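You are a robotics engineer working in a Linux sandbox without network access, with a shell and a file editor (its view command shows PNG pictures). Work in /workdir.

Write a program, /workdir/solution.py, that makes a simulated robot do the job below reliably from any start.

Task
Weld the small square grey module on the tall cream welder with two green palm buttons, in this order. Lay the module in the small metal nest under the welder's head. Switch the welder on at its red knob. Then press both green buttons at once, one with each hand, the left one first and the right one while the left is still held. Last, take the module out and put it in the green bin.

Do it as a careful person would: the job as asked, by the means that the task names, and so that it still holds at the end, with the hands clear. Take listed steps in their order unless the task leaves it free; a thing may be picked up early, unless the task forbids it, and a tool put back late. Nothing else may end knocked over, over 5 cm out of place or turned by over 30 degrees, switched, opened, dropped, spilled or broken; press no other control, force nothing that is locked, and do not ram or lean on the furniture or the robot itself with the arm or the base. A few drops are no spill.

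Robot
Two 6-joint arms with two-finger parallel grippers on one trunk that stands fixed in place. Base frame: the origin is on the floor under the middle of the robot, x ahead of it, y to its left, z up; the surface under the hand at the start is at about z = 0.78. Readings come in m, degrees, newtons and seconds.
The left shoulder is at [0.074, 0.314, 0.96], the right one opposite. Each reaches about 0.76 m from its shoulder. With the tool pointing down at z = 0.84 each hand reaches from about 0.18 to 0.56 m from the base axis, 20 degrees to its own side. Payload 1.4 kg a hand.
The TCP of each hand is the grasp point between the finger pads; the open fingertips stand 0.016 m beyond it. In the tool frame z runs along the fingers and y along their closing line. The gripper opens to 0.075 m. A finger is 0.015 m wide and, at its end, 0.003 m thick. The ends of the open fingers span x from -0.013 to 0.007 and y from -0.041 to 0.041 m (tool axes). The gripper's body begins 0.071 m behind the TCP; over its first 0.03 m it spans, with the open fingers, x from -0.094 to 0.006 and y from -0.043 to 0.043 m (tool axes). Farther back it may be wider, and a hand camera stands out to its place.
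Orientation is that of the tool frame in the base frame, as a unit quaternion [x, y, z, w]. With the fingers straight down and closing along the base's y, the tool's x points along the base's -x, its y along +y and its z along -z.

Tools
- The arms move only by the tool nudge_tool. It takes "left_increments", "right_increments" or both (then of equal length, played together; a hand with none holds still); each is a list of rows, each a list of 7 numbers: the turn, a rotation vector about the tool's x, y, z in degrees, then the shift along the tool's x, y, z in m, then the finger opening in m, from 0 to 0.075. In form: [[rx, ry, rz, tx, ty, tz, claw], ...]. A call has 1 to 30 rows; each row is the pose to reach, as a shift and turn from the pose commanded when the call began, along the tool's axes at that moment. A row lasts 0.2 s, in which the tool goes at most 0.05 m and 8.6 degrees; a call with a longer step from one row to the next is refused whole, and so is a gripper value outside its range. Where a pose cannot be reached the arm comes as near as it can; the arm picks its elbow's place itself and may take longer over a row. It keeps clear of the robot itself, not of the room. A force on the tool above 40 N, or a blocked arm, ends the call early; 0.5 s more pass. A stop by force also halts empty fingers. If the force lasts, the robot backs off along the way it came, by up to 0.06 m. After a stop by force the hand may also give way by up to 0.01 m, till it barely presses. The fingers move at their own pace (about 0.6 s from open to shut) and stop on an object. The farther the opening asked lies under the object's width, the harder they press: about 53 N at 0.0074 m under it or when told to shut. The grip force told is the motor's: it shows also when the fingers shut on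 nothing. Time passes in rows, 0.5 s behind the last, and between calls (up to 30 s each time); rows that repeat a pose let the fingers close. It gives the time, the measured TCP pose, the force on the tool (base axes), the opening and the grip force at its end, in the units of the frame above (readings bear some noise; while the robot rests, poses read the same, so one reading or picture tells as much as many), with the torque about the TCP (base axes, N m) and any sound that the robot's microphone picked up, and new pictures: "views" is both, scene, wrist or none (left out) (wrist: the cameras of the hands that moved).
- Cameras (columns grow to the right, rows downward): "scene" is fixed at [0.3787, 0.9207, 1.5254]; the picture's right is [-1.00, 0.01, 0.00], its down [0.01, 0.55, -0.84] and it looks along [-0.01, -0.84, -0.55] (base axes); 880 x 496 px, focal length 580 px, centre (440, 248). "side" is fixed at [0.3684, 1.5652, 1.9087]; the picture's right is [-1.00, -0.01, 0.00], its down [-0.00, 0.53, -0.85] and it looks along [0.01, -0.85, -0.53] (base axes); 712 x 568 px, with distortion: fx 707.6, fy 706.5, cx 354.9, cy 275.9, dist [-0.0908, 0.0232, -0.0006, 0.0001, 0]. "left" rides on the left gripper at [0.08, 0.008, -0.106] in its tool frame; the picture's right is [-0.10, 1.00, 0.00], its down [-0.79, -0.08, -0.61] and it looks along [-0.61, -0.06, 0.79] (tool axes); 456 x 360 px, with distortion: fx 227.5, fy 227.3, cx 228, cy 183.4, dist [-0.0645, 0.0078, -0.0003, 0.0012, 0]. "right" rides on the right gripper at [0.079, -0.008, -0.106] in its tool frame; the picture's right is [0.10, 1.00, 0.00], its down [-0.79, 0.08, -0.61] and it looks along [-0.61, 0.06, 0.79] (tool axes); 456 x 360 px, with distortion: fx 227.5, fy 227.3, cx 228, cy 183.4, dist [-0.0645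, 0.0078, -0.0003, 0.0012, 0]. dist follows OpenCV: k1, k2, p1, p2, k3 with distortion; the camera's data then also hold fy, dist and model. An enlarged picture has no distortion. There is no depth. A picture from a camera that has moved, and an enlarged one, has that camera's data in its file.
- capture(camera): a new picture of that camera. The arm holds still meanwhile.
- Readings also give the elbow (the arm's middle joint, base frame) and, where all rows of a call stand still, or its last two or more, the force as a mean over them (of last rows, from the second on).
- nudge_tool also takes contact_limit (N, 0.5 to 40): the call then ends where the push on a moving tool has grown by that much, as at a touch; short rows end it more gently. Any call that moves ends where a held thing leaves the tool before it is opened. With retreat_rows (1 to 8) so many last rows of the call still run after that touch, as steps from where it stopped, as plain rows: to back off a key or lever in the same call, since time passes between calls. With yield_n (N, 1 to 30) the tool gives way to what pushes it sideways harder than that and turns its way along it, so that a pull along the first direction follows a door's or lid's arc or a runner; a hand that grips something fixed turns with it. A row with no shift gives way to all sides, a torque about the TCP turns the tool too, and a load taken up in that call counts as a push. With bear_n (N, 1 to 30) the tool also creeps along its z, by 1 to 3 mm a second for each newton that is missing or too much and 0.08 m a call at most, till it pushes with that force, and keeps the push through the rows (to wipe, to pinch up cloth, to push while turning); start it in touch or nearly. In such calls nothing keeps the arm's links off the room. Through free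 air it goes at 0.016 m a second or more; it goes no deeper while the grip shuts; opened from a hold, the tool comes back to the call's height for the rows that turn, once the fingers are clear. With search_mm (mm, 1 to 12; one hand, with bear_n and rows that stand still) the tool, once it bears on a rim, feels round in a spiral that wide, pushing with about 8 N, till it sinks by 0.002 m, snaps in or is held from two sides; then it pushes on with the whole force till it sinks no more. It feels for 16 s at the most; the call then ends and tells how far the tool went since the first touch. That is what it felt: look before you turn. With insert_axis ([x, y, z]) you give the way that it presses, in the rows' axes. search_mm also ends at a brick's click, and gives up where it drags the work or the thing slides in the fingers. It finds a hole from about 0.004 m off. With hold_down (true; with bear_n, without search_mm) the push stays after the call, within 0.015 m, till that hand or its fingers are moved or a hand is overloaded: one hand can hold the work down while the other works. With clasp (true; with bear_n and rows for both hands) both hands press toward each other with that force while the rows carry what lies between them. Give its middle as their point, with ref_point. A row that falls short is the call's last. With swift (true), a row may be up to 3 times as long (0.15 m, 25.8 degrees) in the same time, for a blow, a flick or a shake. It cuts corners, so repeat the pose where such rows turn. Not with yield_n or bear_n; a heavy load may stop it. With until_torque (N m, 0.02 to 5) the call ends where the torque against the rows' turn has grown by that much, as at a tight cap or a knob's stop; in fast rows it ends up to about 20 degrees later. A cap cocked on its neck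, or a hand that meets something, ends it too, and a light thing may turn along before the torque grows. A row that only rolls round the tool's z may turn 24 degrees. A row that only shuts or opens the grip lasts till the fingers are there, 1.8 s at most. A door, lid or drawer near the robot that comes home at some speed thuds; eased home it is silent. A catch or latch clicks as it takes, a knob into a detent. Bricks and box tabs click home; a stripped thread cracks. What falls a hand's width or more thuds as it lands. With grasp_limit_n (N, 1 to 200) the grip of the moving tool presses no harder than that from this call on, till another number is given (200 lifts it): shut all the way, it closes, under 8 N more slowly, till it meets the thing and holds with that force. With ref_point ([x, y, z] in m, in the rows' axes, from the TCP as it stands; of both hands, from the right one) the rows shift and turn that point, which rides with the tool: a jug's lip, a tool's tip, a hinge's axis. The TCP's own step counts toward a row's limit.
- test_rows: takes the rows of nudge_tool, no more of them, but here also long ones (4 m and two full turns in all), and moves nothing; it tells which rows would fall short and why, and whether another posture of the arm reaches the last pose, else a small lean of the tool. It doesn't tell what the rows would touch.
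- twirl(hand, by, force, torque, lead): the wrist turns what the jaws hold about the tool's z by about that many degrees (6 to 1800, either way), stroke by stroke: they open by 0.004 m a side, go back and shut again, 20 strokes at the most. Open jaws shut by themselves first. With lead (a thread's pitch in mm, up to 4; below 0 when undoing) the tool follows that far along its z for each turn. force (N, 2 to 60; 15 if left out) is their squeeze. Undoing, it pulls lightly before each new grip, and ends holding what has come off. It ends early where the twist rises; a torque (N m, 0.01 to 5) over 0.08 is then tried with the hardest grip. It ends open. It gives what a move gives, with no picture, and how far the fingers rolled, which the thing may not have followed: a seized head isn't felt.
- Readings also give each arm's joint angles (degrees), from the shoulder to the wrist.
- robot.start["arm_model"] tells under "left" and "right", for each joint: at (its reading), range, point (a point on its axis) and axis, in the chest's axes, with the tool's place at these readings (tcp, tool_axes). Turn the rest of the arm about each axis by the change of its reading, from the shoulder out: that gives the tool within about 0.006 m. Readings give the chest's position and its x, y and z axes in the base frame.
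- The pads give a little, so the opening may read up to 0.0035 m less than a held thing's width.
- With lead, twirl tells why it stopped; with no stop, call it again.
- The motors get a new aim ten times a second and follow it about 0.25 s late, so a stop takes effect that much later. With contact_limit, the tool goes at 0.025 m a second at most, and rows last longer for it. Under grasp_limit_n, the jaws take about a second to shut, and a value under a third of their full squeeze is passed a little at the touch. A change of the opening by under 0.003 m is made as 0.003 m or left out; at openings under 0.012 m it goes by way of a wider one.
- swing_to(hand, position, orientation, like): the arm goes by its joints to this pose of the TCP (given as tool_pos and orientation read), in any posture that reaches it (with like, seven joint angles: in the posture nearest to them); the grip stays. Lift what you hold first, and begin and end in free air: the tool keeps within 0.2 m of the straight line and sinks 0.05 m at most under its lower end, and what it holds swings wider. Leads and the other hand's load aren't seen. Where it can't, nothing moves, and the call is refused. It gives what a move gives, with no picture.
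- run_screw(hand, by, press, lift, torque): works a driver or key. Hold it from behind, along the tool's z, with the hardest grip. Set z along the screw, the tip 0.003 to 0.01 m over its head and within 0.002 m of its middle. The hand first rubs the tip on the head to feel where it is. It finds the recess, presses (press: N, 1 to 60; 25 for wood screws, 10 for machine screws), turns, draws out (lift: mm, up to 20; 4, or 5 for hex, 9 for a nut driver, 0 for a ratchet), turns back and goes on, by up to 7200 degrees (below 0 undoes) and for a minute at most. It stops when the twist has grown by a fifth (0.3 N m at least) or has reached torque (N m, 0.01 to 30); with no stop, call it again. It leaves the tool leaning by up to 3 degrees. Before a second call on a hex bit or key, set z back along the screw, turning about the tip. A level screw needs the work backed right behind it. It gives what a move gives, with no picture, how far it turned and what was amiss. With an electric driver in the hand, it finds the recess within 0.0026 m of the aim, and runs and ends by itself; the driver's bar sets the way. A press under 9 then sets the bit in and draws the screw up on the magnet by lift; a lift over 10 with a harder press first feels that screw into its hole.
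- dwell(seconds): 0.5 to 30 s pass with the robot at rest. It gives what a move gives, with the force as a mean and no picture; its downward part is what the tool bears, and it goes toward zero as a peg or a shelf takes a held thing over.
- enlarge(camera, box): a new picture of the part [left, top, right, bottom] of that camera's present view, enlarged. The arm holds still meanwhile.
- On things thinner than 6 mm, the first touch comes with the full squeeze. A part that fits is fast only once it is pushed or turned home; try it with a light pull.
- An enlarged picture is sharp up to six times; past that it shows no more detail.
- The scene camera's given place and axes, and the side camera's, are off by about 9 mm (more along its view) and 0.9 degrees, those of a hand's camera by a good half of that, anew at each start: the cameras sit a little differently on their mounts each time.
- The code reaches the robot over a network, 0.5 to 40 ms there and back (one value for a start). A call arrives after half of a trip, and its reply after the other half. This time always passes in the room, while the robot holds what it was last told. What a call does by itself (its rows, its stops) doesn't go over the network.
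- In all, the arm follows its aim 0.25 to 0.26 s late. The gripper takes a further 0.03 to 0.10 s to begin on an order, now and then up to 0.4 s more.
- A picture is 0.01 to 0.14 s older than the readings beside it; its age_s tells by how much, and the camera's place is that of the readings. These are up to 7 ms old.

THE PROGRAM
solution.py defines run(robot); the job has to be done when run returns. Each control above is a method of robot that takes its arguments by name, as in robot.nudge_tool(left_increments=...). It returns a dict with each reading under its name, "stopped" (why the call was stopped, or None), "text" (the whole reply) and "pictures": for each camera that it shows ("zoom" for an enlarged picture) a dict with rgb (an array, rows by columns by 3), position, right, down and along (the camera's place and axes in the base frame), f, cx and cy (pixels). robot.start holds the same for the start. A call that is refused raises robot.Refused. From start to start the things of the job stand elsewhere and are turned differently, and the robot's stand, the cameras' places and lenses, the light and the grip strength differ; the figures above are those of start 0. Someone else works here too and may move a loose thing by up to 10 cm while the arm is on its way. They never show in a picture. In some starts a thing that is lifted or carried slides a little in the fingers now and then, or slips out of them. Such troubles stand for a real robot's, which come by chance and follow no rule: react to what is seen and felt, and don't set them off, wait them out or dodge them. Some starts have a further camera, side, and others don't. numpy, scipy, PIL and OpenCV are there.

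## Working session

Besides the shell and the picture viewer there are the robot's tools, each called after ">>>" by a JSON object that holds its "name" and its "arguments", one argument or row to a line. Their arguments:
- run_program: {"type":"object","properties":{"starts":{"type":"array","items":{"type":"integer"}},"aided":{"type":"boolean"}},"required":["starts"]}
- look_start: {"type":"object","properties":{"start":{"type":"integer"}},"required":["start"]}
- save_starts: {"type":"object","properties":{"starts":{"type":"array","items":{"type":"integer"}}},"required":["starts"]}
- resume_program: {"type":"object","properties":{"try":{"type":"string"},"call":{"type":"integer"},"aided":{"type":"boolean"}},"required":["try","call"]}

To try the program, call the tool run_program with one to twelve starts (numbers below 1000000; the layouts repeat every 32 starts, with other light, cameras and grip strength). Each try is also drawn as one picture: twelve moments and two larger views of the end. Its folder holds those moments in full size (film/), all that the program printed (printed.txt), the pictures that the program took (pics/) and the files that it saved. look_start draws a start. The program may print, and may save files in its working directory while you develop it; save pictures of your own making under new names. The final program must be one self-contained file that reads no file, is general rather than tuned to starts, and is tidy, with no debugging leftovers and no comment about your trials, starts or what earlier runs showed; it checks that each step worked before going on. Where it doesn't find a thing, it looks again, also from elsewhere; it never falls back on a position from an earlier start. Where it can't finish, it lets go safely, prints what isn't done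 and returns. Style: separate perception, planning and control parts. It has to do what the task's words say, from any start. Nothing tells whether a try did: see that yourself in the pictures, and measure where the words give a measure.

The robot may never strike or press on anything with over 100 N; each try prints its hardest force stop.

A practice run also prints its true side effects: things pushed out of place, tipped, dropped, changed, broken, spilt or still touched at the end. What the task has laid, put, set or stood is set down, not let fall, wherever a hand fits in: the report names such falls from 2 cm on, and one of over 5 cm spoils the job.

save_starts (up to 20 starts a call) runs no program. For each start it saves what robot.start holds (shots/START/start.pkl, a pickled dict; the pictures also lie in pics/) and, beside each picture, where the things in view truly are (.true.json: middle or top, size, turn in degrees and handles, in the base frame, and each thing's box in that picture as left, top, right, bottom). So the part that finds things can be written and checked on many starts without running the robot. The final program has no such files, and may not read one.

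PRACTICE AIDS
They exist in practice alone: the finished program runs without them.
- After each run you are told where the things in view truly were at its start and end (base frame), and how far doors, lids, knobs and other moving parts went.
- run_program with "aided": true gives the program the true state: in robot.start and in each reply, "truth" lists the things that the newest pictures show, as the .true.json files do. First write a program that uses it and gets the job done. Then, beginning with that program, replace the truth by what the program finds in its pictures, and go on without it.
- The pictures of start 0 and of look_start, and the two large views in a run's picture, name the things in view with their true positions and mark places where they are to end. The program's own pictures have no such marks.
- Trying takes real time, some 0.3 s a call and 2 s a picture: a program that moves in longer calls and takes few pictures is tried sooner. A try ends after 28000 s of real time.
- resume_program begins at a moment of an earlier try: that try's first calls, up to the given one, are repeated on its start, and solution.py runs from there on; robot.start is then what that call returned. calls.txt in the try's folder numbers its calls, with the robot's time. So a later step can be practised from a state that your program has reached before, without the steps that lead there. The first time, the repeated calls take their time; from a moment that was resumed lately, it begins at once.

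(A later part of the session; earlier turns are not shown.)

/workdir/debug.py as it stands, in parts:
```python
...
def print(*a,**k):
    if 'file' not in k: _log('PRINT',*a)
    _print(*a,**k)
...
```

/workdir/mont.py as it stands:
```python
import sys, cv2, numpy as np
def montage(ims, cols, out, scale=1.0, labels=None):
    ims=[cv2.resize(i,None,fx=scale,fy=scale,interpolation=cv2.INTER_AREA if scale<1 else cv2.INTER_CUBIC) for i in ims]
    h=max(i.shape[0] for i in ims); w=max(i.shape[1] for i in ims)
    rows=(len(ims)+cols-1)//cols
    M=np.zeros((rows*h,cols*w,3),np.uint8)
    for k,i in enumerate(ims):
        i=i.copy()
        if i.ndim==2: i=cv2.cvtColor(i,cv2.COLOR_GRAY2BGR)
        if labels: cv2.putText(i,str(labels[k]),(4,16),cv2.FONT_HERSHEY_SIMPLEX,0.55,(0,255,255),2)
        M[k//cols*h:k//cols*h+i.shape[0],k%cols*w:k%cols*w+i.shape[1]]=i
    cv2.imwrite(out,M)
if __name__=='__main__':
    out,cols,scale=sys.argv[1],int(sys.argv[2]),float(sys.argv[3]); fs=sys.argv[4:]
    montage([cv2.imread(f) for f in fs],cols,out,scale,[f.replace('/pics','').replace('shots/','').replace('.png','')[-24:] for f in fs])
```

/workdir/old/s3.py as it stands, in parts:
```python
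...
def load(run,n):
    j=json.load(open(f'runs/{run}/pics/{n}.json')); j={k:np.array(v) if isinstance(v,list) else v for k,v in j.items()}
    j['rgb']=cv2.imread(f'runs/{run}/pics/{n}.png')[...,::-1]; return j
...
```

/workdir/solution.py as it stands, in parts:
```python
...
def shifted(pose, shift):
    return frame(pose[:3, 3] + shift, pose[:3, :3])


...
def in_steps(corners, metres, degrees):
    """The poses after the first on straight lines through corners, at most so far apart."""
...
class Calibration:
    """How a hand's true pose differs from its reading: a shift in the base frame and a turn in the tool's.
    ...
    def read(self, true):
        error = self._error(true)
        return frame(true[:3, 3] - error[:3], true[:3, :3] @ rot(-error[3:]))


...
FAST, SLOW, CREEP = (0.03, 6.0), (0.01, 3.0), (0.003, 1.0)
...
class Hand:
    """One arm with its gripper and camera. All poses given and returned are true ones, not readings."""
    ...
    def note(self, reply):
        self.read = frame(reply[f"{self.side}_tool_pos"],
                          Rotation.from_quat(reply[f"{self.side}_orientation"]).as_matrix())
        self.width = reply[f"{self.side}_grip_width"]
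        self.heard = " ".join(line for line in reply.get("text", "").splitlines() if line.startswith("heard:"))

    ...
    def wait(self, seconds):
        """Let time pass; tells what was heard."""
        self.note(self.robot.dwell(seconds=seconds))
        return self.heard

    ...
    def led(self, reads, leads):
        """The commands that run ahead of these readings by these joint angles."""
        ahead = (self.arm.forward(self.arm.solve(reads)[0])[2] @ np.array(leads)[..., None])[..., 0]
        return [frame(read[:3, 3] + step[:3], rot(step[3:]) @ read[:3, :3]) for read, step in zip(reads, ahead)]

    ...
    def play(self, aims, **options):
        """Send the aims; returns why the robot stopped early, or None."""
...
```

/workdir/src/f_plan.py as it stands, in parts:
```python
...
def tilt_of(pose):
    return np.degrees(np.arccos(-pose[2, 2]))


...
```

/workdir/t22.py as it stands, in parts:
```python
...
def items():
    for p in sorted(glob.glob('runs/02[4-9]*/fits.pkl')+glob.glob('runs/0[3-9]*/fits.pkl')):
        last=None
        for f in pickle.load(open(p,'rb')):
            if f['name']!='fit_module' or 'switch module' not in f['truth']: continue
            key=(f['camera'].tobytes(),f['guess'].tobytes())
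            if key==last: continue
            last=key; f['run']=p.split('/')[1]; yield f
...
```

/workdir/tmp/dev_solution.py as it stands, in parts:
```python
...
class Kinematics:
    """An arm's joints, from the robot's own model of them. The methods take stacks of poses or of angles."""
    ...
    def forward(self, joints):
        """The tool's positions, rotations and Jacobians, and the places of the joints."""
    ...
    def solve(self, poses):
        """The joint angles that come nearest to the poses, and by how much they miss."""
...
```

```bash
cd /workdir && cat src/i_job.py; cat debug.py; cat lg.sh sm.sh build.sh
```

```text
# ---------------------------------------------------------------- control: handling the module

GRIP_NEWTONS = 45.0
MOST_TRANSFERS = 12
NEST_AIM, NEST_PLAY = 0.003, 0.0075
CLOSE_BY, PUSH_DRIFT = 0.03, 0.002


def tie_to_welder(scene, hand):
    """Correct a hand's calibration by a close look at the welder; tells whether it showed."""
    return register(scene, hand, hand.look(apply(scene.welder, box((-0.07, 0.04), (-0.135, 0.135), (-0.01, 0.12)))))


def face_nest(scene, hand, pose):
    """Go to a pose before the nest, and tie the hand to the welder there or else from a little higher."""
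    for rise in (0, 0.02, 0.04):
        go(scene, hand, shifted(pose, [-rise, 0, rise]))
        if tie_to_welder(scene, hand):
            return hand.move([pose], SLOW) if rise else None
    raise Trouble(f"the {hand.side} hand's camera didn't make out the welder")


def hover(scene, transfer):
    """Bring the open hand near the module for a last look; returns the module's frame as it shows then.

    The flattest grips bring the camera down to the table, so for them the module is seen from a steeper pose.
    """
    hand, flat = transfer.hand, tilt_of(transfer.grip) > max(FREE_TILTS) + 1
    make_room(scene, hand)
    if flat and scene.on_welder(transfer.source):
        face_nest(scene, hand, scene.approach(transfer.source, transfer.grip)[0])
        return transfer.source
    pose = scene.approach(transfer.source, FREE_GRIPS[-1] if flat else transfer.grip)[0]
    if not any(measure_module(scene, hand) for _ in visit(scene, hand, [pose, shifted(pose, [-0.02, 0, 0.03])])):
        raise Trouble("the module isn't where it was")
    source = min(quarter_turns(scene.module), key=lambda turn: gap_between(turn, transfer.source)[1])
    if np.any(np.greater(gap_between(source, transfer.source), (0.012, 10))):
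        raise Trouble("the module has been moved")
    if flat:
        hand.move(scene.approach(source, transfer.grip)[:1], SLOW)
        tie_to_welder(scene, hand)
    return source


def take(scene, transfer):
    """Grip the module and lift it."""
    hand, source = transfer.hand, hover(scene, transfer)
    *above, down = scene.approach(source, transfer.grip)
    hand.reach(above)
    if hand.feel(down) > 0.007:
        raise Trouble("the fingers met something on their way down")
    hand.set_opening(0.0, grasp_limit_n=GRIP_NEWTONS)
    if hand.width > HELD_WIDTHS[1]:
        hand.set_opening(WIDE_OPEN)
        hand.reach([shifted(hand.pose, [0, 0, 0.004])])
        hand.set_opening(0.0, grasp_limit_n=GRIP_NEWTONS)
    if not hand.holds():
        raise Trouble("the fingers didn't shut on the module")
    ahead, _, height = (inverse(source) @ hand.pose)[:3, 3]
    hand.carry(frame([ahead, 0, height], transfer.grip[:3, :3]))
    above = scene.approach(source, hand.grip)[:-1]
    draw_back(hand, above[-1:] if gap_between(source, transfer.target)[0] < CLOSE_BY / 2 else above)


def draw_back(hand, above):
    hand.reach(above[-1:], 0.005)
    if len(above) > 1:
        hand.move(above[:1], SLOW)


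def lower(hand, pose):
    """Lower the held module till it stands on something, which should be at pose; tells how far off the hand is.

    The soft arm slides ahead as it pushes down, so it aims a little short.
    """
    for depth in (0.006, 0.013, 0.025, 0.04):
        if hand.feel(shifted(pose, [-PUSH_DRIFT, 0, -depth])) > 0.0035:
            return hand.pose[:3, 3] - pose[:3, 3]
    raise Trouble("there is nothing under the module")


def release(scene, hand):
    hand.relax()
    scene.module, scene.fallen = scene.laid(hand.pose @ inverse(hand.grip)), False
    hand.set_opening(RELEASE_OPENING)
    hand.carry(None)


def set_down(scene, hand, spot, tolerance):
    """Stand the held module within tolerance of spot, let go and draw back."""
    *above, down = scene.approach(spot, hand.grip)
    hand.reach(above[-1:], min(tolerance, 0.004))
    miss = lower(hand, down)
    for _ in range(2):
        if np.linalg.norm(miss[:2]) > tolerance + 0.001:
            hand.relax()
            hand.reach([shifted(down, [0, 0, miss[2] + 0.008])])
            miss = lower(hand, down)
    if miss[2] > 0.015:
        raise Trouble("something is in the way under the module")
    release(scene, hand)
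    draw_back(hand, [shifted(pose, [*miss[:2], max(miss[2], 0)]) for pose in above])
    hand.set_opening(WIDE_OPEN)


def over_bin(scene, hand, spot):
    """Bring the held module over spot in the bin, or over a new one if the bin has been moved; returns the spot."""
    for _ in range(4):
        go(scene, hand, scene.approach(spot, hand.grip)[0])
        before = scene.bin
        find_bin_again(scene, hand)
        spot = scene.bin @ inverse(before) @ spot
        if gap_between(hand.pose, scene.approach(spot, hand.grip)[0])[0] < 0.02 and scene.in_bin(spot):
            return spot
        spot = next(iter(plan_putting(scene, hand, bin_spots(scene))), None)
        if spot is None:
            break
    raise Trouble("the bin is out of reach with this grip")


def put(scene, hand, spot):
    """Carry the held module to spot and leave it there."""
    if scene.on_welder(spot) and gap_between(hand.pose, spot @ hand.grip)[0] < CLOSE_BY:
        return set_down(scene, hand, spot, 0.002)
    if scene.on_welder(spot):
        face_nest(scene, hand, scene.approach(spot, hand.grip)[0])
        return set_down(scene, hand, spot, 0.002)
    if scene.in_bin(spot):
        return set_down(scene, hand, over_bin(scene, hand, spot), 0.008)
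    go(scene, hand, scene.approach(spot, hand.grip)[0])
    set_down(scene, hand, spot, 0.008)


def park(scene, hand):
    """Set the held module down at a free place on the table or, failing that, right where it is."""
    hand.relax()
    with contextlib.suppress(Trouble):
        here = scene.laid(hand.pose @ inverse(hand.grip))
        *above, _ = scene.approach(here, hand.grip)
        if scene.on_welder(here) or hand.pose[2, 3] < above[-1][2, 3]:
            draw_back(hand, above)
    for spot in plan_parking(scene, hand)[:12:4]:
        with contextlib.suppress(Trouble):
            if hand.carrying():
                hand.relax()
                put(scene, hand, spot)
    with contextlib.suppress(Trouble):
        if hand.carrying():
            lower(hand, scene.laid(hand.pose @ inverse(hand.grip)) @ hand.grip)
            release(scene, hand)


def let_go(scene, hand):
    """After trouble: set the module down if it is still held, and raise the open hand."""
    if hand.carrying():
        park(scene, hand)
    if hand.grip is not None:
        scene.module = scene.laid(hand.pose @ inverse(hand.grip))
        scene.fallen = scene.ever_fallen = True
        hand.carry(None)
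    hand.relax()
    hand.set_opening(WIDE_OPEN)
    hand.play([shifted(hand.aim, [0, 0, 0.012])])


def bring(scene, spots, grips, arrived):
    """Take the module to one of spots(), in as many transfers as it needs, till arrived(tries) is seen to hold.

    A module that fell into place is taken up and set down again, if there is room for that.
    """
    for tries in range(MOST_TRANSFERS):
        if arrived(tries) and not scene.fallen:
            break
        transfer = plan_transfer(scene, spots(), grips)
        if transfer is None:
            break
        try:
            take(scene, transfer)
            put(scene, transfer.hand, transfer.target)
            inspect_module(scene, transfer.hand)
        except Trouble as trouble:
            print(f"Trying again: {trouble}.")
            let_go(scene, transfer.hand)
            search_anew(scene)
            inspect_module(scene)
    if not arrived(MOST_TRANSFERS):
        raise Trouble("the module couldn't be brought there")


def load_nest(scene):
    search(scene)
    inspect_module(scene)
    bring(scene, lambda: [scene.welder], NEST_GRIPS,
          lambda tries: scene.in_nest(scene.module, min(NEST_AIM + 0.0005 * max(tries - 2, 0), NEST_PLAY)))


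def unload_nest(scene):
    inspect_module(scene)
    bring(scene, lambda: bin_spots(scene), FREE_GRIPS, lambda tries: scene.in_bin(scene.module))


# ---------------------------------------------------------------- control: working the welder

BAR_WIDTHS = (0.005, 0.02)
MOST_PUSHES = 8


def is_on(scene, hand, pose):
    """Look at the welder's front from before the knob, which pose grips, and note whether the welder is on."""
    for back in (0, 0, 0.03, 0.06):
        go(scene, hand, pose @ frame((0, 0, -KNOB_HOVER - back)))
        before = hand.pose
        sight = hand.look(apply(scene.welder, KNOB + box((0, 0.025), (-0.04, 0.04), (-0.04, 0.11))))
        if register(scene, hand, sight, search=7) and gap_between(before, hand.pose)[0] < 0.012:
            scene.knob = KNOB_ON if display_lit(sight, scene.welder) else 0.0
            return scene.knob == KNOB_ON
    raise Trouble("the knob wasn't made out")


def turn_knob(hand, pose, start, end):
    """Take the knob's bar at pose with the fingers rolled by start, roll them to end, let go and draw back."""
    hand.reach([pose @ frame((0, 0, -0.025))])
    there = hand.feel(pose) < 0.007
    straight = hand.aim
    if there:
        hand.roll(start)
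        hand.set_opening(0.0, grasp_limit_n=GRIP_NEWTONS)
        if BAR_WIDTHS[0] < hand.width < BAR_WIDTHS[1]:
            hand.roll(end - start)
        hand.set_opening(KNOB_OPENING)
    back = frame((0, 0, -KNOB_HOVER))
    hand.play(in_steps([hand.aim, hand.aim @ back], *SLOW) + [straight @ back])


def switch_on(scene):
    hand, pose = plan_turn(scene)
    turns = [(0, KNOB_ON + 3), (0, KNOB_ON + 7), (60, KNOB_ON + 7)]
    make_room(scene, hand)
    hand.set_opening(KNOB_OPENING)
    while not is_on(scene, hand, pose):
        if not turns:
            raise Trouble("the welder's display stays dark")
        turn_knob(hand, pose, *turns.pop(0))
    rest(scene, [hand])
    hand.set_opening(WIDE_OPEN)


def poise(scene, hand):
    """Bring a hand's shut fingertips close over its button; returns the pose in which they will touch it."""
    pose = plan_press(scene, hand)
    if pose is None:
        raise Trouble(f"the {hand.side} button is out of reach")
    go(scene, hand, shifted(pose, [0, 0, BUTTON_HOVER]) @ frame((0, 0, -0.03)))
    register(scene, hand, hand.look(apply(scene.welder, BUTTONS[hand.side] + box(*[(-0.03, 0.03)] * 2, (-0.02, 0)))))
    hand.set_opening(0.0, grasp_limit_n=20)
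    hand.reach([shifted(pose, [0, 0, 0.012])], 0.004)
    return pose


def hold_button(hand, pose):
    """Push harder till the button clicks, then one step more, which keeps it down; tells all that was heard."""
    heard = ""
    for _ in range(MOST_PUSHES):
        clicked = "click" in heard
        stopped = hand.push_down(pose)
        heard += hand.heard
        if clicked or stopped or hand.pose[2, 3] < pose[2, 3] - 0.016:
            break
    return heard


def press_buttons(scene):
    """Hold the left button and press the right one; the thud of the welder's head tells that it has welded."""
    left, right = scene.hands["left"], scene.hands["right"]
    for _ in range(3):
        poses = {hand: poise(scene, hand) for hand in (left, right)}
        above = {hand: shifted(hand.aim, [0, 0, 0.02]) for hand in poses}
        held = "click" in hold_button(left, poses[left])
        welded = held and "thud" in hold_button(right, poses[right]) + right.wait(1.5)
        for hand in (right, left):
            hand.play(in_steps([hand.aim, above[hand]], *SLOW))
            hand.move([hand.pose @ frame((0, 0, -0.05))])
            hand.set_opening(WIDE_OPEN)
        if welded:
            return
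        switch_on(scene)
    raise Trouble("the welder's head wasn't heard to come down")


# ---------------------------------------------------------------- the job

STEPS = (("lay the module in the nest", load_nest), ("switch the welder on", switch_on),
         ("press both green buttons", press_buttons), ("put the module in the green bin", unload_nest))


def recover(scene):
    """Empty both hands, draw them back and take stock of the workplace anew."""
    for hand in scene.hands.values():
        let_go(scene, hand)
        rest(scene, [hand])
    for hand in scene.hands.values():
        face_welder(scene, hand)
    search_anew(scene)


def carry_out(scene, step):
    for _ in range(2):
        try:
            return step(scene)
        except (Trouble, scene.hands["left"].robot.Refused) as trouble:
            print(f"Beginning the step again: {trouble}.")
            recover(scene)
    return step(scene)


def run(robot):
    hands = {side: Hand(robot, side) for side in ("left", "right")}
    steps, scene = list(STEPS), None
    try:
        scene = find_welder(robot, hands)
        while steps:
            carry_out(scene, steps[0][1])
            print(f"Done: {steps.pop(0)[0]}.")
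    except (Trouble, robot.Refused) as trouble:
        print(f"Stopped: {trouble}. Not done: {'; '.join(name for name, _ in steps)}.")
    for hand in hands.values() if scene is not None else ():
        try:
            if steps:
                let_go(scene, hand)
            rest(scene, [hand])
        except (Trouble, robot.Refused) as trouble:
            print(f"The {hand.side} hand wasn't drawn back: {trouble}.")


# ======== development only
import os, sys, time, pickle
np.set_printoptions(precision=1, suppress=True, linewidth=200)
class DBG: n=0; truth={}; scene=None; t=0.0; calls=0; save=True; fits=[]
_U=np.array([1e3,1e3,1e3,57.3,57.3,57.3])
def _log(*a): 
    with open('log.txt','a') as f: print(f'[{DBG.calls:3d} {DBG.t:5.0f}]',*a,file=f)
def _draw(parts,sight,pose,name):
    ims=[]
    for v in sight.views:
        im=v.rgb[...,::-1].copy(); s=560/im.shape[1] if im.shape[1]/im.shape[0]>560/440 else 440/im.shape[0]
        im=cv2.resize(im,None,fx=s,fy=s,interpolation=cv2.INTER_CUBIC)
        o=outline_of(parts,v,sight.in_camera(pose),sight.blockers)
        for p in v.project(apply(sight.in_camera(pose),o.points)):
            cv2.circle(im,tuple(int(q) for q in np.round(((p+0.5)*s-0.5)*16)),14,(255,0,255),-1,cv2.LINE_AA,4)
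        im=im[::-1,::-1]; ims.append(np.pad(im,((0,441-im.shape[0]),(0,0),(0,0))))
    cv2.imwrite(f'f{DBG.n:03d}_{name}.jpg',np.hstack(ims)); DBG.n+=1
def _keep(name,parts,sight,guess,extra):
    DBG.fits.append(dict(n=DBG.n,name=name,views=[{**v.__dict__,'_maps':{}} for v in sight.views],camera=sight.camera.copy(),blockers=sight.blockers,guess=guess,truth=dict(DBG.truth),
        scene=None if DBG.scene is None else {k:getattr(DBG.scene,k) for k in ('welder','bin','module','edge','knob')},**extra))
_fit_near=fit_near
def fit_near(parts,sight,guess,sigmas,pivot=np.eye(4),search=0.0):
    fit=_fit_near(parts,sight,guess,sigmas,pivot,search); who=sys._getframe(1).f_code.co_name
    if who not in ('<listcomp>','fit_lying'):
        _log(f'f{DBG.n} {who} sup {fit.support:.2f} n {fit.count}',untwist(inverse(guess)@fit.pose)*_U)
        _keep(who,parts,sight,guess,dict(sigmas=sigmas,pivot=pivot,search=search,fit=fit.pose)); _draw(parts,sight,fit.pose,who)
    return fit
_fit_lying=fit_lying
def fit_lying(parts,sight,guesses,*a,**k):
    fit=_fit_lying(parts,sight,guesses,*a,**k); who=sys._getframe(1).f_code.co_name
    name={'fit_module':'switch module','fit_bin':'parts bin'}.get(who); L=DBG.scene.local(fit.pose); txt=''
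    if name in DBG.truth:
        T=DBG.truth[name]; N=np.array(DBG.nest); tr=np.r_[T['centre'][:2],T['foot_top_z'][0]]-N
        txt=f"err {(L[:3,3]-tr)*1e3} {wrap(yaw_of(L)-T['yaw'],90):.1f} true {tr*1e3} {wrap(T['yaw'],90):.1f} tilt {T['tilt']}"
    _log(f'f{DBG.n} {who} sup {fit.support:.2f} n {fit.count} at {L[:3,3]*1e3} {wrap(yaw_of(L),90):.1f} tilt {np.degrees(np.arccos(min(1,L[2,2]))):.1f}',txt)
    _keep(who,parts,sight,guesses[0],dict(fit=fit.pose)); _draw(parts,sight,fit.pose,who)
    return fit
_si=Scene.__init__
def _init(self,*a): _si(self,*a); DBG.scene=self
Scene.__init__=_init
_pt=plan_transfer
def plan_transfer(scene,*a):
    t=_pt(scene,*a)
    if t is not None:
        L=scene.local(t.target); _log(f'PLAN {t.hand.side} tilt {np.degrees(np.arccos(-t.grip[2,2])):.0f} yaw {yaw_of(t.source):.0f} -> {L[:3,3]*1e3} {yaw_of(L):.0f} cost {t.cost:.1f} edge {scene.edge}',
          'room',1e3*scene.room(t.hand,scene.approach(t.source,t.grip),.075,None,True)[0].min().round(4),1e3*scene.room(t.hand,scene.approach(t.target,t.grip),RELEASE_OPENING,t.grip,True)[0].min().round(4))
    cv2.imwrite(f'clutter{DBG.n:03d}.png',255*scene.clutter[::-1,::-1].astype(np.uint8))
    return t
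_feel=Hand.feel
def _f(self,pose,*a,**k):
    r=_feel(self,pose,*a,**k); _log('feel',self.side,f'short {r*1e3:.1f}','miss',(self.pose[:3,3]-pose[:3,3])*1e3,'rot',untwist(inverse(pose)@self.pose)[3:]*57.3,_where(self)); return r
def _where(h):
    if not DBG.truth: return ''
    h.robot.capture(camera=h.side); T=DBG.truth['switch module']
    return f"TRUE {(np.r_[T['centre'][:2],T['foot_top_z'][0]]-DBG.nest)*1e3} yaw {wrap(T['yaw'],90):.0f} tilt {T['tilt']}"
Hand.feel=_f
_so=Hand.set_opening
def _s(self,o,**k):
    r=_so(self,o,**k); _log('opening',self.side,o,'->',self.width); return r
Hand.set_opening=_s
class _Robot:
    def __init__(s,r): s._r=r; s._note(r.start); DBG.robot=s
    def _note(s,rep):
        DBG.t=rep.get('t',DBG.t); T=rep.get('truth')
        if 'left_wrist_force' in rep: DBG.last=rep
        if T:
            DBG.truth.update({t['name']:t for t in T} if isinstance(T,list) else T)
            if 'ultrasonic welder nest' in DBG.truth: DBG.nest=DBG.truth['ultrasonic welder nest']['top']
    def __getattr__(s,k):
        a=getattr(s._r,k)
        if k in('Refused','start'): return a
        def call(**kw):
            rep=a(**kw); DBG.calls+=1; s._note(rep)
            if rep.get('stopped'): _log('STOPPED',rep['stopped'])
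            for line in rep.get('text','').split('\n'):
                if any(w in line.lower() for w in('sound','heard','click','thud','reach','short')): _log('TEXT',line[:300])
            return rep
        return call
_run=run
_print=print
def print(*a,**k):
    if 'file' not in k: _log('PRINT',*a)
    _print(*a,**k)
def run(robot):
    try: _run(_Robot(robot))
    finally:
        pickle.dump((DBG.moves,DBG.plays,DBG.arms),open('moves.pkl','wb'))
        if DBG.save: pickle.dump(DBG.fits,open('fits.pkl','wb'))
        _log('END cpu',time.process_time())
_move=Hand.move
DBG.moves=[]
def _p(self,corners,*a,**k):
    r0=self.read; _move(self,corners,*a,**k); miss=(self.pose[:3,3]-corners[-1][:3,3])*1e3
    who=sys._getframe(1).f_code.co_name; who+='<'+sys._getframe(2).f_code.co_name
    DBG.moves.append(dict(who=who,miss=miss,rot=gap_between(self.pose,corners[-1])[1],held=self.grip is not None))
    if VERBOSE: _log('  ',who,self.side,'read+',(self.read[:3,3]-r0[:3,3])*1e3,'miss',miss)
Hand.move=_p
VERBOSE=True

_pd=Hand.push_down
def _pdn(self,pose):
    r=_pd(self,pose); DBG.robot.capture(camera='scene')
    _log('push',self.side,(self.pose[:3,3]-pose[:3,3])*1e3,DBG.last[self.side+'_wrist_force'],{k[18:]:round(v['now'],4) for k,v in DBG.truth.items() if k.startswith('ultra') and 'now' in v and 'power' not in k}); return r
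Hand.push_down=_pdn

DBG.plays=[]
_fo=Hand.follow
def _fol(self,reply,aims):
    before=self.aim; r0=self.read; _fo(self,reply,aims)
    real=getattr(self,'real',before); self.real=real@inverse(before)@self.aim
    who=[sys._getframe(k).f_code.co_name for k in range(2,7)]
    DBG.plays.append(dict(side=self.side,who=who,aims=[real@inverse(before)@a for a in aims],real=self.real,r0=r0,read=self.read,held=self.grip is not None,stopped=bool(reply['stopped']),force=reply[self.side+'_wrist_force'],t=reply['t'],joints=reply[self.side+'_joint angles']))
    DBG.arms={**getattr(DBG,'arms',{}),self.side:self.arm.__dict__}
Hand.follow=_fol

_co=Hand.correct
def _cor(self,pose):
    r0=self.read; _co(self,pose); _log('   correct',self.side,'read+',(self.read[:3,3]-r0[:3,3])*1e3,'miss',(self.pose[:3,3]-pose[:3,3])*1e3,f'{gap_between(self.pose,pose)[1]:.1f}')
Hand.correct=_cor
#!/bin/sh
# lg.sh run [pattern]
grep -hE "${2:-.}" /workdir/runs/$1*/log.txt | sed 's/  */ /g; s/\[ /[/g; s/the force on the tool changed.*//' | cut -c1-${3:-200}
#!/bin/sh
# sm.sh RUNNO : one short block per start
for d in /workdir/runs/$1_start*; do echo "== $(basename $d) $(tail -1 $d/log.txt)"; grep -hE 'PLAN|Trying|Stopped|STOPPED|wasn|TEXT' $d/log.txt | sed 's/  */ /g; s/\[ /[/g; s/edge -0.[0-9]*//; s/\(\.[0-9]\)[0-9]\{3,\}/\1/g; s/TEXT heard: //; s/the force on the tool changed.*//' | cut -c1-130 | awk '{ if ($0 ~ /\] (click|thud)/) {printf "%s; ", $0; f=1} else { if(f) print ""; f=0; print } } END{if(f) print ""}'; done
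#!/bin/sh
cd /workdir; if [ "$1" = final ]; then cat src/*.py > solution.py; else cat src/*.py debug.py $1 > solution.py; fi; python3 -m py_compile solution.py
```

```bash
cd /workdir && for s in 15 12 10 6 7; do echo "== $s"; ./lg.sh 028_start$s 'push|TEXT heard' 190; done; ls runs/028_start15 | grep -v '^f[0-9]' | head -30
```

```text
== 15
[126 157] TEXT heard: click
[148 197] push left [2.6 -3.5 5.6] [-0.4, 0.3, 1.7] {'left palm button': -0.0, 'right palm button': -0.0, 'tool': -0.0, 'ram': -0.0}
[149 199] TEXT heard: click
[150 199] push left [2.6 -2.8 -4.1] [4.9, -2.4, 4.2] {'left palm button': 0.004, 'right palm button': -0.0, 'tool': -0.0, 'ram': -0.0}
[152 200] push left [2.2 -3.1 -5.1] [6.1, -1.4, 8.2] {'left palm button': 0.004, 'right palm button': -0.0, 'tool': -0.0, 'ram': -0.0}
[154 202] push right [3.1 1.9 7.3] [0.6, -0.5, 2.2] {'left palm button': 0.004, 'right palm button': -0.0, 'tool': -0.0, 'ram': -0.0}
[156 203] push right [2.8 2.1 -0.3] [0.5, -0.1, 3.8] {'left palm button': 0.004, 'right palm button': 0.0014, 'tool': -0.0, 'ram': -0.0}
[157 205] TEXT heard: click, thud
[158 205] push right [3. 2. -3.7] [3.0, 2.1, 7.5] {'left palm button': 0.004, 'right palm button': 0.004, 'tool': -0.0, 'ram': -0.0}
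[160 206] push right [2.7 1.8 -4.9] [-0.9, -0.6, 11.0] {'left palm button': 0.004, 'right palm button': 0.004, 'tool': -0.0, 'ram': -0.0}
== 12
[129 171] TEXT heard: click
[151 209] push left [4.1 -2.6 9.3] [0.5, -0.9, 1.9] {'left palm button': -0.0, 'right palm button': -0.0, 'tool': -0.0, 'ram': -0.0}
[152 211] TEXT heard: click
[153 211] push left [2.8 -2.4 -1.7] [3.6, -1.3, 3.2] {'left palm button': 0.0028, 'right palm button': -0.0, 'tool': -0.0, 'ram': -0.0}
[155 213] push left [2.7 -2.2 -3.5] [3.9, -0.6, 6.3] {'left palm button': 0.004, 'right palm button': -0.0, 'tool': -0.0, 'ram': -0.0}
[157 214] push right [3.8 1.4 6.6] [-0.1, -0.9, 2.0] {'left palm button': 0.004, 'right palm button': -0.0, 'tool': -0.0, 'ram': -0.0}
[158 216] TEXT heard: click, thud
[159 216] push right [3.8 2.2 -3.7] [8.5, 2.2, 4.2] {'left palm button': 0.0039, 'right palm button': 0.004, 'tool': 0.0044, 'ram': 0.0575}
[161 217] push right [3.5 2. -5.1] [7.6, 2.1, 8.0] {'left palm button': 0.0038, 'right palm button': 0.004, 'tool': -0.0, 'ram': -0.0}
== 10
[112 135] TEXT heard: click
[134 176] push left [2.1 -2.2 6.1] [-5.9, 2.0, 1.8] {'left palm button': -0.0, 'right palm button': -0.0, 'tool': -0.0, 'ram': -0.0}
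[136 177] push left [3.2 -1.9 -1.6] [1.2, -0.7, 2.6] {'left palm button': 0.0014, 'right palm button': -0.0, 'tool': -0.0, 'ram': -0.0}
[137 179] TEXT heard: click
[138 179] push left [3.3 -1.1 -4.6] [5.4, -2.2, 6.9] {'left palm button': 0.004, 'right palm button': -0.0, 'tool': -0.0, 'ram': -0.0}
[140 180] push left [6.2 -2.3 -5.5] [2.3, -0.6, 7.5] {'left palm button': 0.004, 'right palm button': -0.0, 'tool': -0.0, 'ram': -0.0}
[142 182] push right [3. 0.7 4.7] [1.0, -0.4, 2.2] {'left palm button': 0.004, 'right palm button': -0.0, 'tool': -0.0, 'ram': -0.0}
[143 184] TEXT heard: thud
[144 184] push right [3.8 1.2 -1.9] [2.5, 1.1, 3.4] {'left palm button': 0.004, 'right palm button': 0.0022, 'tool': 0.0068, 'ram': 0.06}
[145 185] TEXT heard: click
[146 185] push right [4.5 1.5 -4.5] [5.4, 1.3, 5.3] {'left palm button': 0.004, 'right palm button': 0.004, 'tool': -0.0, 'ram': -0.0}
[148 187] push right [5.9 2.4 -4.8] [2.8, 0.5, 8.2] {'left palm button': 0.004, 'right palm button': 0.004, 'tool': -0.0, 'ram': -0.0}
== 6
[101 128] TEXT heard: click
[123 167] push left [3.1 -0.8 5.4] [0.5, -0.5, 1.5] {'left palm button': -0.0, 'right palm button': -0.0, 'tool': -0.0, 'ram': -0.0}
[124 169] TEXT heard: click
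[125 169] push left [2.5 -0.7 -4.2] [5.1, 0.1, 4.3] {'left palm button': 0.004, 'right palm button': -0.0, 'tool': -0.0, 'ram': -0.0}
[127 170] push left [2.6 -0.5 -4.9] [4.4, -1.3, 6.2] {'left palm button': 0.004, 'right palm button': -0.0, 'tool': -0.0, 'ram': -0.0}
[129 172] push right [1.3 1.6 5.5] [-1.1, -0.6, 1.3] {'left palm button': 0.004, 'right palm button': -0.0, 'tool': -0.0, 'ram': -0.0}
[131 173] push right [3.8 2.7 -0.6] [-2.8, -1.5, 2.2] {'left palm button': 0.004, 'right palm button': 0.0002, 'tool': -0.0, 'ram': -0.0}
[132 175] TEXT heard: click, thud
[133 175] push right [6.3 3.1 -4.8] [0.6, 0.4, 3.7] {'left palm button': 0.004, 'right palm button': 0.0033, 'tool': 0.0068, 'ram': 0.06}
[134 176] TEXT heard: click
[135 176] push right [9.5 5.7 -8.6] [7.1, 2.8, 2.9] {'left palm button': 0.004, 'right palm button': 0.0038, 'tool': -0.0, 'ram': -0.0}
== 7
[101 130] TEXT heard: click
[123 170] push left [2.6 -2.1 6.2] [-4.8, 0.7, 1.6] {'left palm button': -0.0, 'right palm button': -0.0, 'tool': -0.0, 'ram': -0.0}
[125 171] push left [3.7 -1.6 -1.2] [1.8, -0.4, 4.2] {'left palm button': 0.0019, 'right palm button': -0.0, 'tool': -0.0, 'ram': -0.0}
[126 173] TEXT heard: click
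[127 173] push left [3.9 -1.1 -4. ] [5.0, -0.5, 6.5] {'left palm button': 0.004, 'right palm button': -0.0, 'tool': -0.0, 'ram': -0.0}
[129 174] push left [7. -1.3 -4.5] [2.6, -0.4, 7.8] {'left palm button': 0.004, 'right palm button': -0.0, 'tool': -0.0, 'ram': -0.0}
[131 176] push right [3.2 1.9 6.8] [0.3, -1.0, 1.5] {'left palm button': 0.004, 'right palm button': -0.0, 'tool': -0.0, 'ram': -0.0}
[132 178] TEXT heard: thud
[133 178] push right [5.5 3.1 -1.7] [4.9, 1.2, 2.6] {'left palm button': 0.004, 'right palm button': 0.0016, 'tool': 0.0068, 'ram': 0.06}
[134 179] TEXT heard: click
[135 179] push right [9.6 5.5 -4.9] [3.9, 1.9, 1.9] {'left palm button': 0.004, 'right palm button': 0.0014, 'tool': -0.0, 'ram': -0.0}
[136 181] TEXT heard: click, thud
[137 181] push right [10.9 5.9 -9.4] [6.6, 3.3, 3.8] {'left palm button': 0.004, 'right palm button': 0.0036, 'tool': -0.0, 'ram': -0.0}
calls.txt
clutter012.png
clutter022.png
clutter028.png
clutter037.png
clutter040.png
film
film.png
fits.pkl
log.txt
moves.pkl
pics
printed.txt
solution.py
```

```bash
cd /workdir && cat dev.py | head -60; cat t3.py; cat > t30.py <<'EOF'
import pickle,glob,numpy as np
from dev import *
np.set_printoptions(precision=3,suppress=True,linewidth=200)
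A=[];b=[];W=[]
for d in sorted(glob.glob('runs/02[78]_start*')):
    try: moves,plays,arms=pickle.load(open(d+'/moves.pkl','rb'))
    except Exception as e: print(d,e); continue
    for p in plays:
        if 'push_down' not in p['who'] and 'lower' not in p['who']: continue
        k=Kinematics.__new__(Kinematics); k.__dict__=arms[p['side']]
        (qa,qn),miss=k.solve([p['real'],p['read']])
        J=k.forward(qn[None])[2][0]
        M=np.linalg.inv(J.T)[:3]*(qa-qn)
        A.append(M); b.append(p['force']); W.append('push_down' in p['who'])
A=np.array(A);b=np.array(b);W=np.array(W)
for sel in (W,~W,W|~W):
    K,*_=np.linalg.lstsq(A[sel].reshape(-1,6),-b[sel].ravel(),rcond=None)
    r=A[sel]@K+b[sel]
    print(sel.sum(),K,r.std(axis=0),r.mean(axis=0),b[sel].std(axis=0))
EOF
python3 t30.py
```

```text
import json, pickle, glob, os, sys, time
for _f in sorted(glob.glob('/workdir/src/*.py')): exec(compile(open(_f).read(),_f,'exec'))
from mont import montage
np.set_printoptions(precision=4, suppress=True, linewidth=200)
def truth(s):
    T={}
    for f in glob.glob(f'/workdir/shots/{s}/pics/*.true.json'):
        j=json.load(open(f))
        L=j if isinstance(j,list) else j.get('things',j)
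        if isinstance(L,dict): T.update(L)
        else: T.update({t['name']:t for t in L})
    return T
def draw(parts,view,pose,blockers=(),s=1,flip=False,gamma=1.0,im=None,col=(255,0,255)):
    if im is None:
        im=cv2.resize((255*(view.rgb[...,::-1]/255.)**gamma).astype(np.uint8),None,fx=s,fy=s,interpolation=cv2.INTER_CUBIC)
    o=outline_of(parts,view,pose,blockers)
    for p in view.project(apply(pose,o.points)):
        cv2.circle(im,tuple(np.round(((p+0.5)*s-0.5)*16).astype(int)),10,col,-1,cv2.LINE_AA,4)
    return im[::-1,::-1].copy() if flip else im
def mkview(d):
    v=View.__new__(View); v.__dict__.update(d); return v
def survey(pattern='runs/01[23]_start*/log.pkl'):
    for f in sorted(glob.glob(pattern)):
        T,log=pickle.load(open(f,'rb'))
        for tag,side,views,cam,bl,fit,W,pose,read in log:
            yield f.split('/')[1],T,tag,side,Sight([mkview(d) for d in views],cam,bl),fit,W
from dev import *
class R: pass
def scene_of(s):
    st=pickle.load(open(f'shots/{s}/start.pkl','rb')); T=truth(s); r=R(); r.start=st
    H={k:Hand(r,k) for k in ('left','right')}
    sc=Scene(H,upright(T['ultrasonic welder nest']['top'],0)); sc.edge=-0.204
    f=lambda k: upright([*T[k]['centre'][:2],.78],T[k]['yaw'])
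    sc.module=f('switch module'); sc.bin=f('parts bin')
    c=apply(sc.welder,grid(*TABLE_PATCH,0,CELL)); sc.clutter=np.linalg.norm(c[...,:2]-T['insulating tape']['centre'][:2],axis=-1)<.036
    return sc
def show(sc,t):
    if t is None: return 'NONE'
    L=sc.local(t.target); tilt=np.degrees(np.arccos(-t.grip[2,2]))
    return f'{t.hand.side[0]}{tilt:.0f} y{yaw_of(t.source):.0f}->({L[0,3]:.2f},{L[1,3]:.2f},{yaw_of(L):.0f}) c{t.cost:.1f} d{1e3*sc.room(t.hand,sc.approach(t.source,t.grip),.075,None,True)[0].min():.0f}/{1e3*sc.room(t.hand,sc.approach(t.target,t.grip),RELEASE_OPENING,t.grip,True)[0].min():.0f}'
if __name__=='__main__':
  for s in map(int,sys.argv[1:]):
    sc=scene_of(s); out=[]; t0=time.time()
    for targets,grips,done in (([sc.welder],NEST_GRIPS,lambda: sc.in_nest(sc.module,.004)),(bin_spots(sc),FREE_GRIPS,lambda: sc.in_bin(sc.module))):
        for k in range(4):
            t=plan_transfer(sc,targets,grips); out.append(show(sc,t))
            if t is None: sc.module=sc.welder; break
            sc.module=t.target
            if done(): break
    print(s,' | '.join(out),round(time.time()-t0),flush=True)
91 [20.956 -1.3   14.644  2.603  6.163 -2.28 ] [3.005 1.13  2.168] [ 0.712 -0.258  3.754] [3.223 1.4   2.425]
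120 [ 12.326  31.482  -8.696  20.243  16.21  -18.189] [3.393 1.567 1.123] [0.57  0.301 0.804] [3.508 1.526 1.493]
211 [12.597  8.394 12.924  4.281  4.217 -5.059] [3.602 1.537 1.895] [0.493 0.262 2.607] [3.715 1.502 2.166]
```

```bash
cd /workdir && cat > t30.py <<'EOF'
import pickle,glob,numpy as np
from dev import *
np.set_printoptions(precision=2,suppress=True,linewidth=200)
A=[];b=[]
for d in sorted(glob.glob('runs/02[78]_start*')):
    try: moves,plays,arms=pickle.load(open(d+'/moves.pkl','rb'))
    except Exception as e: print(d,e); continue
    prev=None
    for p in plays:
        k=Kinematics.__new__(Kinematics); k.__dict__=arms[p['side']]
        if 'push_down' not in p['who']: prev=None; continue
        (qa,qn),miss=k.solve([p['real'],p['read']])
        J=k.forward(qn[None])[2][0]
        M=np.linalg.inv(J.T)[:3]*(qa-qn)
        if d.endswith(('028_start7','028_start6','028_start15')): print(d[-8:],p['side'],'dq',np.degrees(qa-qn),'dx',1e3*(p['real'][:3,3]-p['read'][:3,3]),'F',p['force'],'tilt',round(tilt_of(p['read'])),'q',np.degrees(qn).round(0))
        if prev is not None and prev[2]==p['side']: A.append(M-prev[0]); b.append(np.array(p['force'])-prev[1])
        prev=(M,np.array(p['force']),p['side'])
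A=np.array(A);b=np.array(b)
K,*_=np.linalg.lstsq(A.reshape(-1,6),-b.ravel(),rcond=None)
r=A@K+b
print(len(A),K,r.std(axis=0),r.mean(axis=0),b.std(axis=0))
EOF
python3 t30.py
```

```text
_start15 left dq [-0.32  0.87 -1.33  1.77  2.18 -2.23] dx [ 0.98 11.56 -2.67] F [-0.4, 0.3, 1.7] tilt 29 q [20. 55. 53. 43. 91.  0.]
_start15 left dq [-0.44  0.39  0.04  0.87  2.13 -2.33] dx [-0.16 13.12 -4.78] F [4.9, -2.4, 4.2] tilt 29 q [20. 55. 55. 41. 91.  0.]
_start15 left dq [-0.61  1.31  0.62  0.09  2.16 -2.48] dx [ -0.97  15.34 -15.7 ] F [6.1, -1.4, 8.2] tilt 29 q [20. 54. 57. 39. 91.  0.]
_start15 right dq [ 0.23  0.84  0.4  -0.59  0.48 -0.04] dx [-1.4   0.38 -9.28] F [0.6, -0.5, 2.2] tilt 35 q [20. 48. 68. 29. 92.  3.]
_start15 right dq [ 0.17  1.04  0.97 -1.09  0.51 -0.09] dx [ -2.59  -0.83 -13.68] F [0.5, -0.1, 3.8] tilt 35 q [20. 48. 70. 27. 92.  3.]
_start15 right dq [ 0.09  1.68  1.66 -1.96  0.38 -0.1 ] dx [ -4.13  -1.84 -22.28] F [3.0, 2.1, 7.5] tilt 35 q [20. 48. 71. 26. 92.  3.]
_start15 right dq [ 0.03  2.9   1.73 -2.52  0.3  -0.2 ] dx [ -5.28  -2.7  -33.08] F [-0.9, -0.6, 11.0] tilt 36 q [20. 47. 73. 24. 92.  3.]
8_start6 left dq [ 0.25  0.39  0.79 -0.85  0.34  0.25] dx [-1.06 -1.62 -7.22] F [0.5, -0.5, 1.5] tilt 33 q [ 9. 57. 51. 39. 90. -2.]
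8_start6 left dq [ 0.24  0.56  0.94 -0.92  0.32  0.25] dx [-2.04 -1.4  -9.63] F [5.1, 0.1, 4.3] tilt 33 q [ 9. 57. 54. 36. 90. -2.]
8_start6 left dq [ 0.23  1.78  0.92 -1.29  0.28  0.28] dx [ -3.35  -1.26 -20.94] F [4.4, -1.3, 6.2] tilt 34 q [ 9. 56. 56. 34. 90. -2.]
8_start6 right dq [ 0.13  1.   -0.26 -0.11 -0.17 -0.06] dx [-1.37  1.44 -8.89] F [-1.1, -0.6, 1.3] tilt 46 q [26. 61. 53. 20. 90. -3.]
8_start6 right dq [ 0.1   1.01  0.65 -0.25 -0.18  0.01] dx [ -4.51  -0.41 -14.79] F [-2.8, -1.5, 2.2] tilt 47 q [26. 62. 53. 18. 90. -3.]
8_start6 right dq [ 0.12  1.43  0.83  0.52 -0.22 -0.07] dx [ -8.9   -2.12 -22.6 ] F [0.6, 0.4, 3.7] tilt 49 q [26. 62. 56. 14. 90. -3.]
8_start6 right dq [ 0.02  1.69  0.9   2.37 -0.29 -0.01] dx [-15.24  -6.22 -30.81] F [7.1, 2.8, 2.9] tilt 51 q [26. 61. 58. 10. 90. -4.]
8_start7 left dq [-0.06  1.08 -0.35 -0.02 -0.33 -0.06] dx [-0.44 -0.24 -8.48] F [-4.8, 0.7, 1.6] tilt 33 q [ 8. 57. 52. 39. 88. -4.]
8_start7 left dq [-0.04  0.94  0.82 -0.7  -0.22 -0.07] dx [ -2.89   0.28 -13.08] F [1.8, -0.4, 4.2] tilt 33 q [ 8. 57. 53. 36. 88. -4.]
8_start7 left dq [-0.09  1.69  1.26 -1.16 -0.39 -0.16] dx [ -5.     0.56 -22.27] F [5.0, -0.5, 6.5] tilt 34 q [ 8. 57. 55. 34. 88. -4.]
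8_start7 left dq [-0.06  2.54  1.73 -1.03 -0.3  -0.14] dx [-10.01   1.29 -33.77] F [2.6, -0.4, 7.8] tilt 35 q [ 8. 56. 57. 31. 88. -4.]
8_start7 right dq [ 0.27  1.06 -0.27  0.05  0.6   0.15] dx [-1.56  0.73 -9.85] F [0.3, -1.0, 1.5] tilt 45 q [26. 63. 46. 26. 90. -3.]
8_start7 right dq [0.22 0.8  0.49 0.54 0.49 0.12] dx [ -5.44  -1.46 -13.35] F [4.9, 1.2, 2.6] tilt 46 q [26. 63. 48. 23. 90. -3.]
8_start7 right dq [0.19 0.81 1.3  1.76 0.57 0.15] dx [-12.27  -5.45 -22.15] F [3.9, 1.9, 1.9] tilt 48 q [26. 63. 51. 19. 90. -3.]
8_start7 right dq [0.12 1.25 0.88 3.93 0.33 0.08] dx [-18.36  -8.55 -29.65] F [6.6, 3.3, 3.8] tilt 50 q [26. 61. 56. 13. 90. -3.]
63 [-102.46   27.83   20.21    2.77   -7.67   92.27] [3.51 1.32 1.24] [0.61 0.05 1.57] [3.78 1.54 1.37]
```

```bash
cd /workdir && sed -n '120,140p' runs/028_start7/calls.txt | cut -c1-200; sed -n '150,160p' runs/028_start15/calls.txt | cut -c1-160; cat x2.py | head -40
```

```text
120 166.6 s nudge_tool
121 168.2 s nudge_tool
122 169.7 s nudge_tool
123 169.7 s capture
124 171.3 s nudge_tool
125 171.3 s capture
126 172.9 s nudge_tool
127 172.9 s capture
128 174.5 s nudge_tool
129 174.5 s capture
130 176.1 s nudge_tool
131 176.1 s capture
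132 177.7 s nudge_tool
133 177.7 s capture
134 179.3 s nudge_tool
135 179.3 s capture
136 180.9 s nudge_tool
137 180.9 s capture
138 182.9 s dwell
139 184.9 s nudge_tool
140 186.2 s nudge_tool
150 198.6 s capture
151 200.1 s nudge_tool
152 200.1 s capture
153 201.7 s nudge_tool
154 201.7 s capture
155 203.2 s nudge_tool
156 203.2 s capture
157 204.8 s nudge_tool
158 204.8 s capture
159 206.3 s nudge_tool
160 206.3 s capture
def run(robot):
    r=robot.nudge_tool(left_increments=[[0,0,0,0,0,0,0.075]]*3)
    cv2.imwrite('disp.png',robot.capture(camera='left')['pictures']['left']['rgb'][::-1,::-1,::-1])
```

```bash
cd /workdir && cat > x3.py <<'EOF'
def run(robot):
    np.set_printoptions(precision=1, suppress=True)
    st=robot.start
    def state():
        T=robot.capture(camera='scene').get('truth'); T={t['name']:t for t in T} if isinstance(T,list) else T
        return {k[18:23]:round(v['now']*1e3,1) for k,v in T.items() if k.startswith('ultra') and 'now' in v and 'power' not in k}
    h=Hand.__new__(Hand); h.robot=robot; h.side='right'; h.note(st); h.aim=h.read; h.opening=0.0; h.grip=None; h.calibration=Calibration()
    import pickle
    h.arm=Kinematics.__new__(Kinematics); h.arm.__dict__=pickle.load(open('/workdir/runs/028_start7/moves.pkl','rb'))[2]['right']
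    p0=h.read[:3,3]
    if st['t']>200:
        h.play([shifted(h.aim,[0,0,-0.012])]); print(h.heard,state())
        for k in range(5):
            h.wait(0.5); print(h.heard,state())
        return
    K=np.array([80,80,80,10,10,10.])
    for k in range(5):
        q=h.arm.solve([h.read])[0]; J=h.arm.forward(q)[2][0]
        dq=-J[2]/K; dx=J@dq; dq*=0.012/-dx[2]
        r=h.play(in_steps([h.aim,*h.led([h.aim],[dq])],*CREEP))
        print(k,'cmd',(J@dq)[:3]*1e3,'N',0.012/-dx[2],'moved',(h.read[:3,3]-p0)*1e3,round(tilt_of(h.read),1),h.heard,state())
EOF
cat src/*.py x3.py > solution.py
```

```text
(no output)
```

>>> {"name": "resume_program", "arguments": {
  "try": "028_start15",
  "call": 156,
  "aided": true
}}

```text
start 15: the program ran to its end; ended at 209 s after 12 calls; force stops 0; side effects: welder left button is still touched; welder right button is still touched; picture: runs/029_start15/film.png
truly, at the start (base frame, m): switch module middle [0.509, 0.275, 0.79], turned -127.0 degrees; ultrasonic welder nest top [0.64, 0.0, 0.825], turned -90.0 degrees; ultrasonic welder power switch middle [0.589, 0.0, 1.07], turned to -0.0 degrees (shut 0.0, open 90.0); ultrasonic welder left palm button middle [0.59, 0.115, 0.822], slid to -0.0 (shut 0.0, open 0.004); ultrasonic welder right palm button middle [0.59, -0.115, 0.822], slid to -0.0 (shut 0.0, open 0.004); parts bin middle [0.553, -0.261, 0.81], turned 94.0 degrees; insulating tape middle [0.605, 0.36, 0.789], turned 0.0 degrees; ultrasonic welder tool middle [0.64, 0.0, 0.91], slid to -0.0 (shut 0.0, open 0.012); ultrasonic welder ram middle [0.64, 0.0, 1.008], slid to -0.0 (shut 0.0, open 0.06)
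truly, at the end (base frame, m): switch module middle [0.639, 0.0, 0.835], turned -90.0 degrees; ultrasonic welder nest top [0.64, 0.0, 0.825], turned -90.0 degrees; ultrasonic welder power switch middle [0.589, 0.0, 1.07], turned to 90.0 degrees (shut 0.0, open 90.0); ultrasonic welder left palm button middle [0.59, 0.115, 0.818], slid to 0.004 (shut 0.0, open 0.004); ultrasonic welder right palm button middle [0.59, -0.115, 0.818], slid to 0.004 (shut 0.0, open 0.004); parts bin middle [0.553, -0.261, 0.81], turned 94.0 degrees; ultrasonic welder tool middle [0.64, 0.0, 0.91], slid to -0.0 (shut 0.0, open 0.012); ultrasonic welder ram middle [0.64, 0.0, 1.008], slid to -0.0 (shut 0.0, open 0.06); insulating tape middle [0.605, 0.36, 0.789], turned 0.0 degrees
truly, parts that move: ultrasonic welder power switch turns from 0 (shut) to 90 (open) degrees: -0 at the start, -0 to 90 on the way, 90 at the end; ultrasonic welder left palm button slides from 0 (shut) to 4 (open) mm: -0 at the start, -0 to 4 on the way, 4 at the end; ultrasonic welder right palm button slides from 0 (shut) to 4 (open) mm: -0 at the start, -0 to 4 on the way, 4 at the end; ultrasonic welder tool slides from 0 (shut) to 12 (open) mm: -0 at the start, -0 to 6.8 on the way, -0 at the end; ultrasonic welder ram slides from 0 (shut) to 60 (open) mm: -0 at the start, -0 to 60 on the way, -0 at the end
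heard: click, thud {'left ': 4.0, 'right': 4.0, 'tool': 6.8, 'ram': 60.0}
 {'left ': 4.0, 'right': 4.0, 'tool': -0.0, 'ram': -0.0}
 {'left ': 4.0, 'right': 4.0, 'tool': -0.0, 'ram': -0.0}
 {'left ': 4.0, 'right': 4.0, 'tool': -0.0, 'ram': -0.0}
 {'left ': 4.0, 'right': 4.0, 'tool': -0.0, 'ram': -0.0}
 {'left ': 4.0, 'right': 4.0, 'tool': -0.0, 'ram': -0.0}
```

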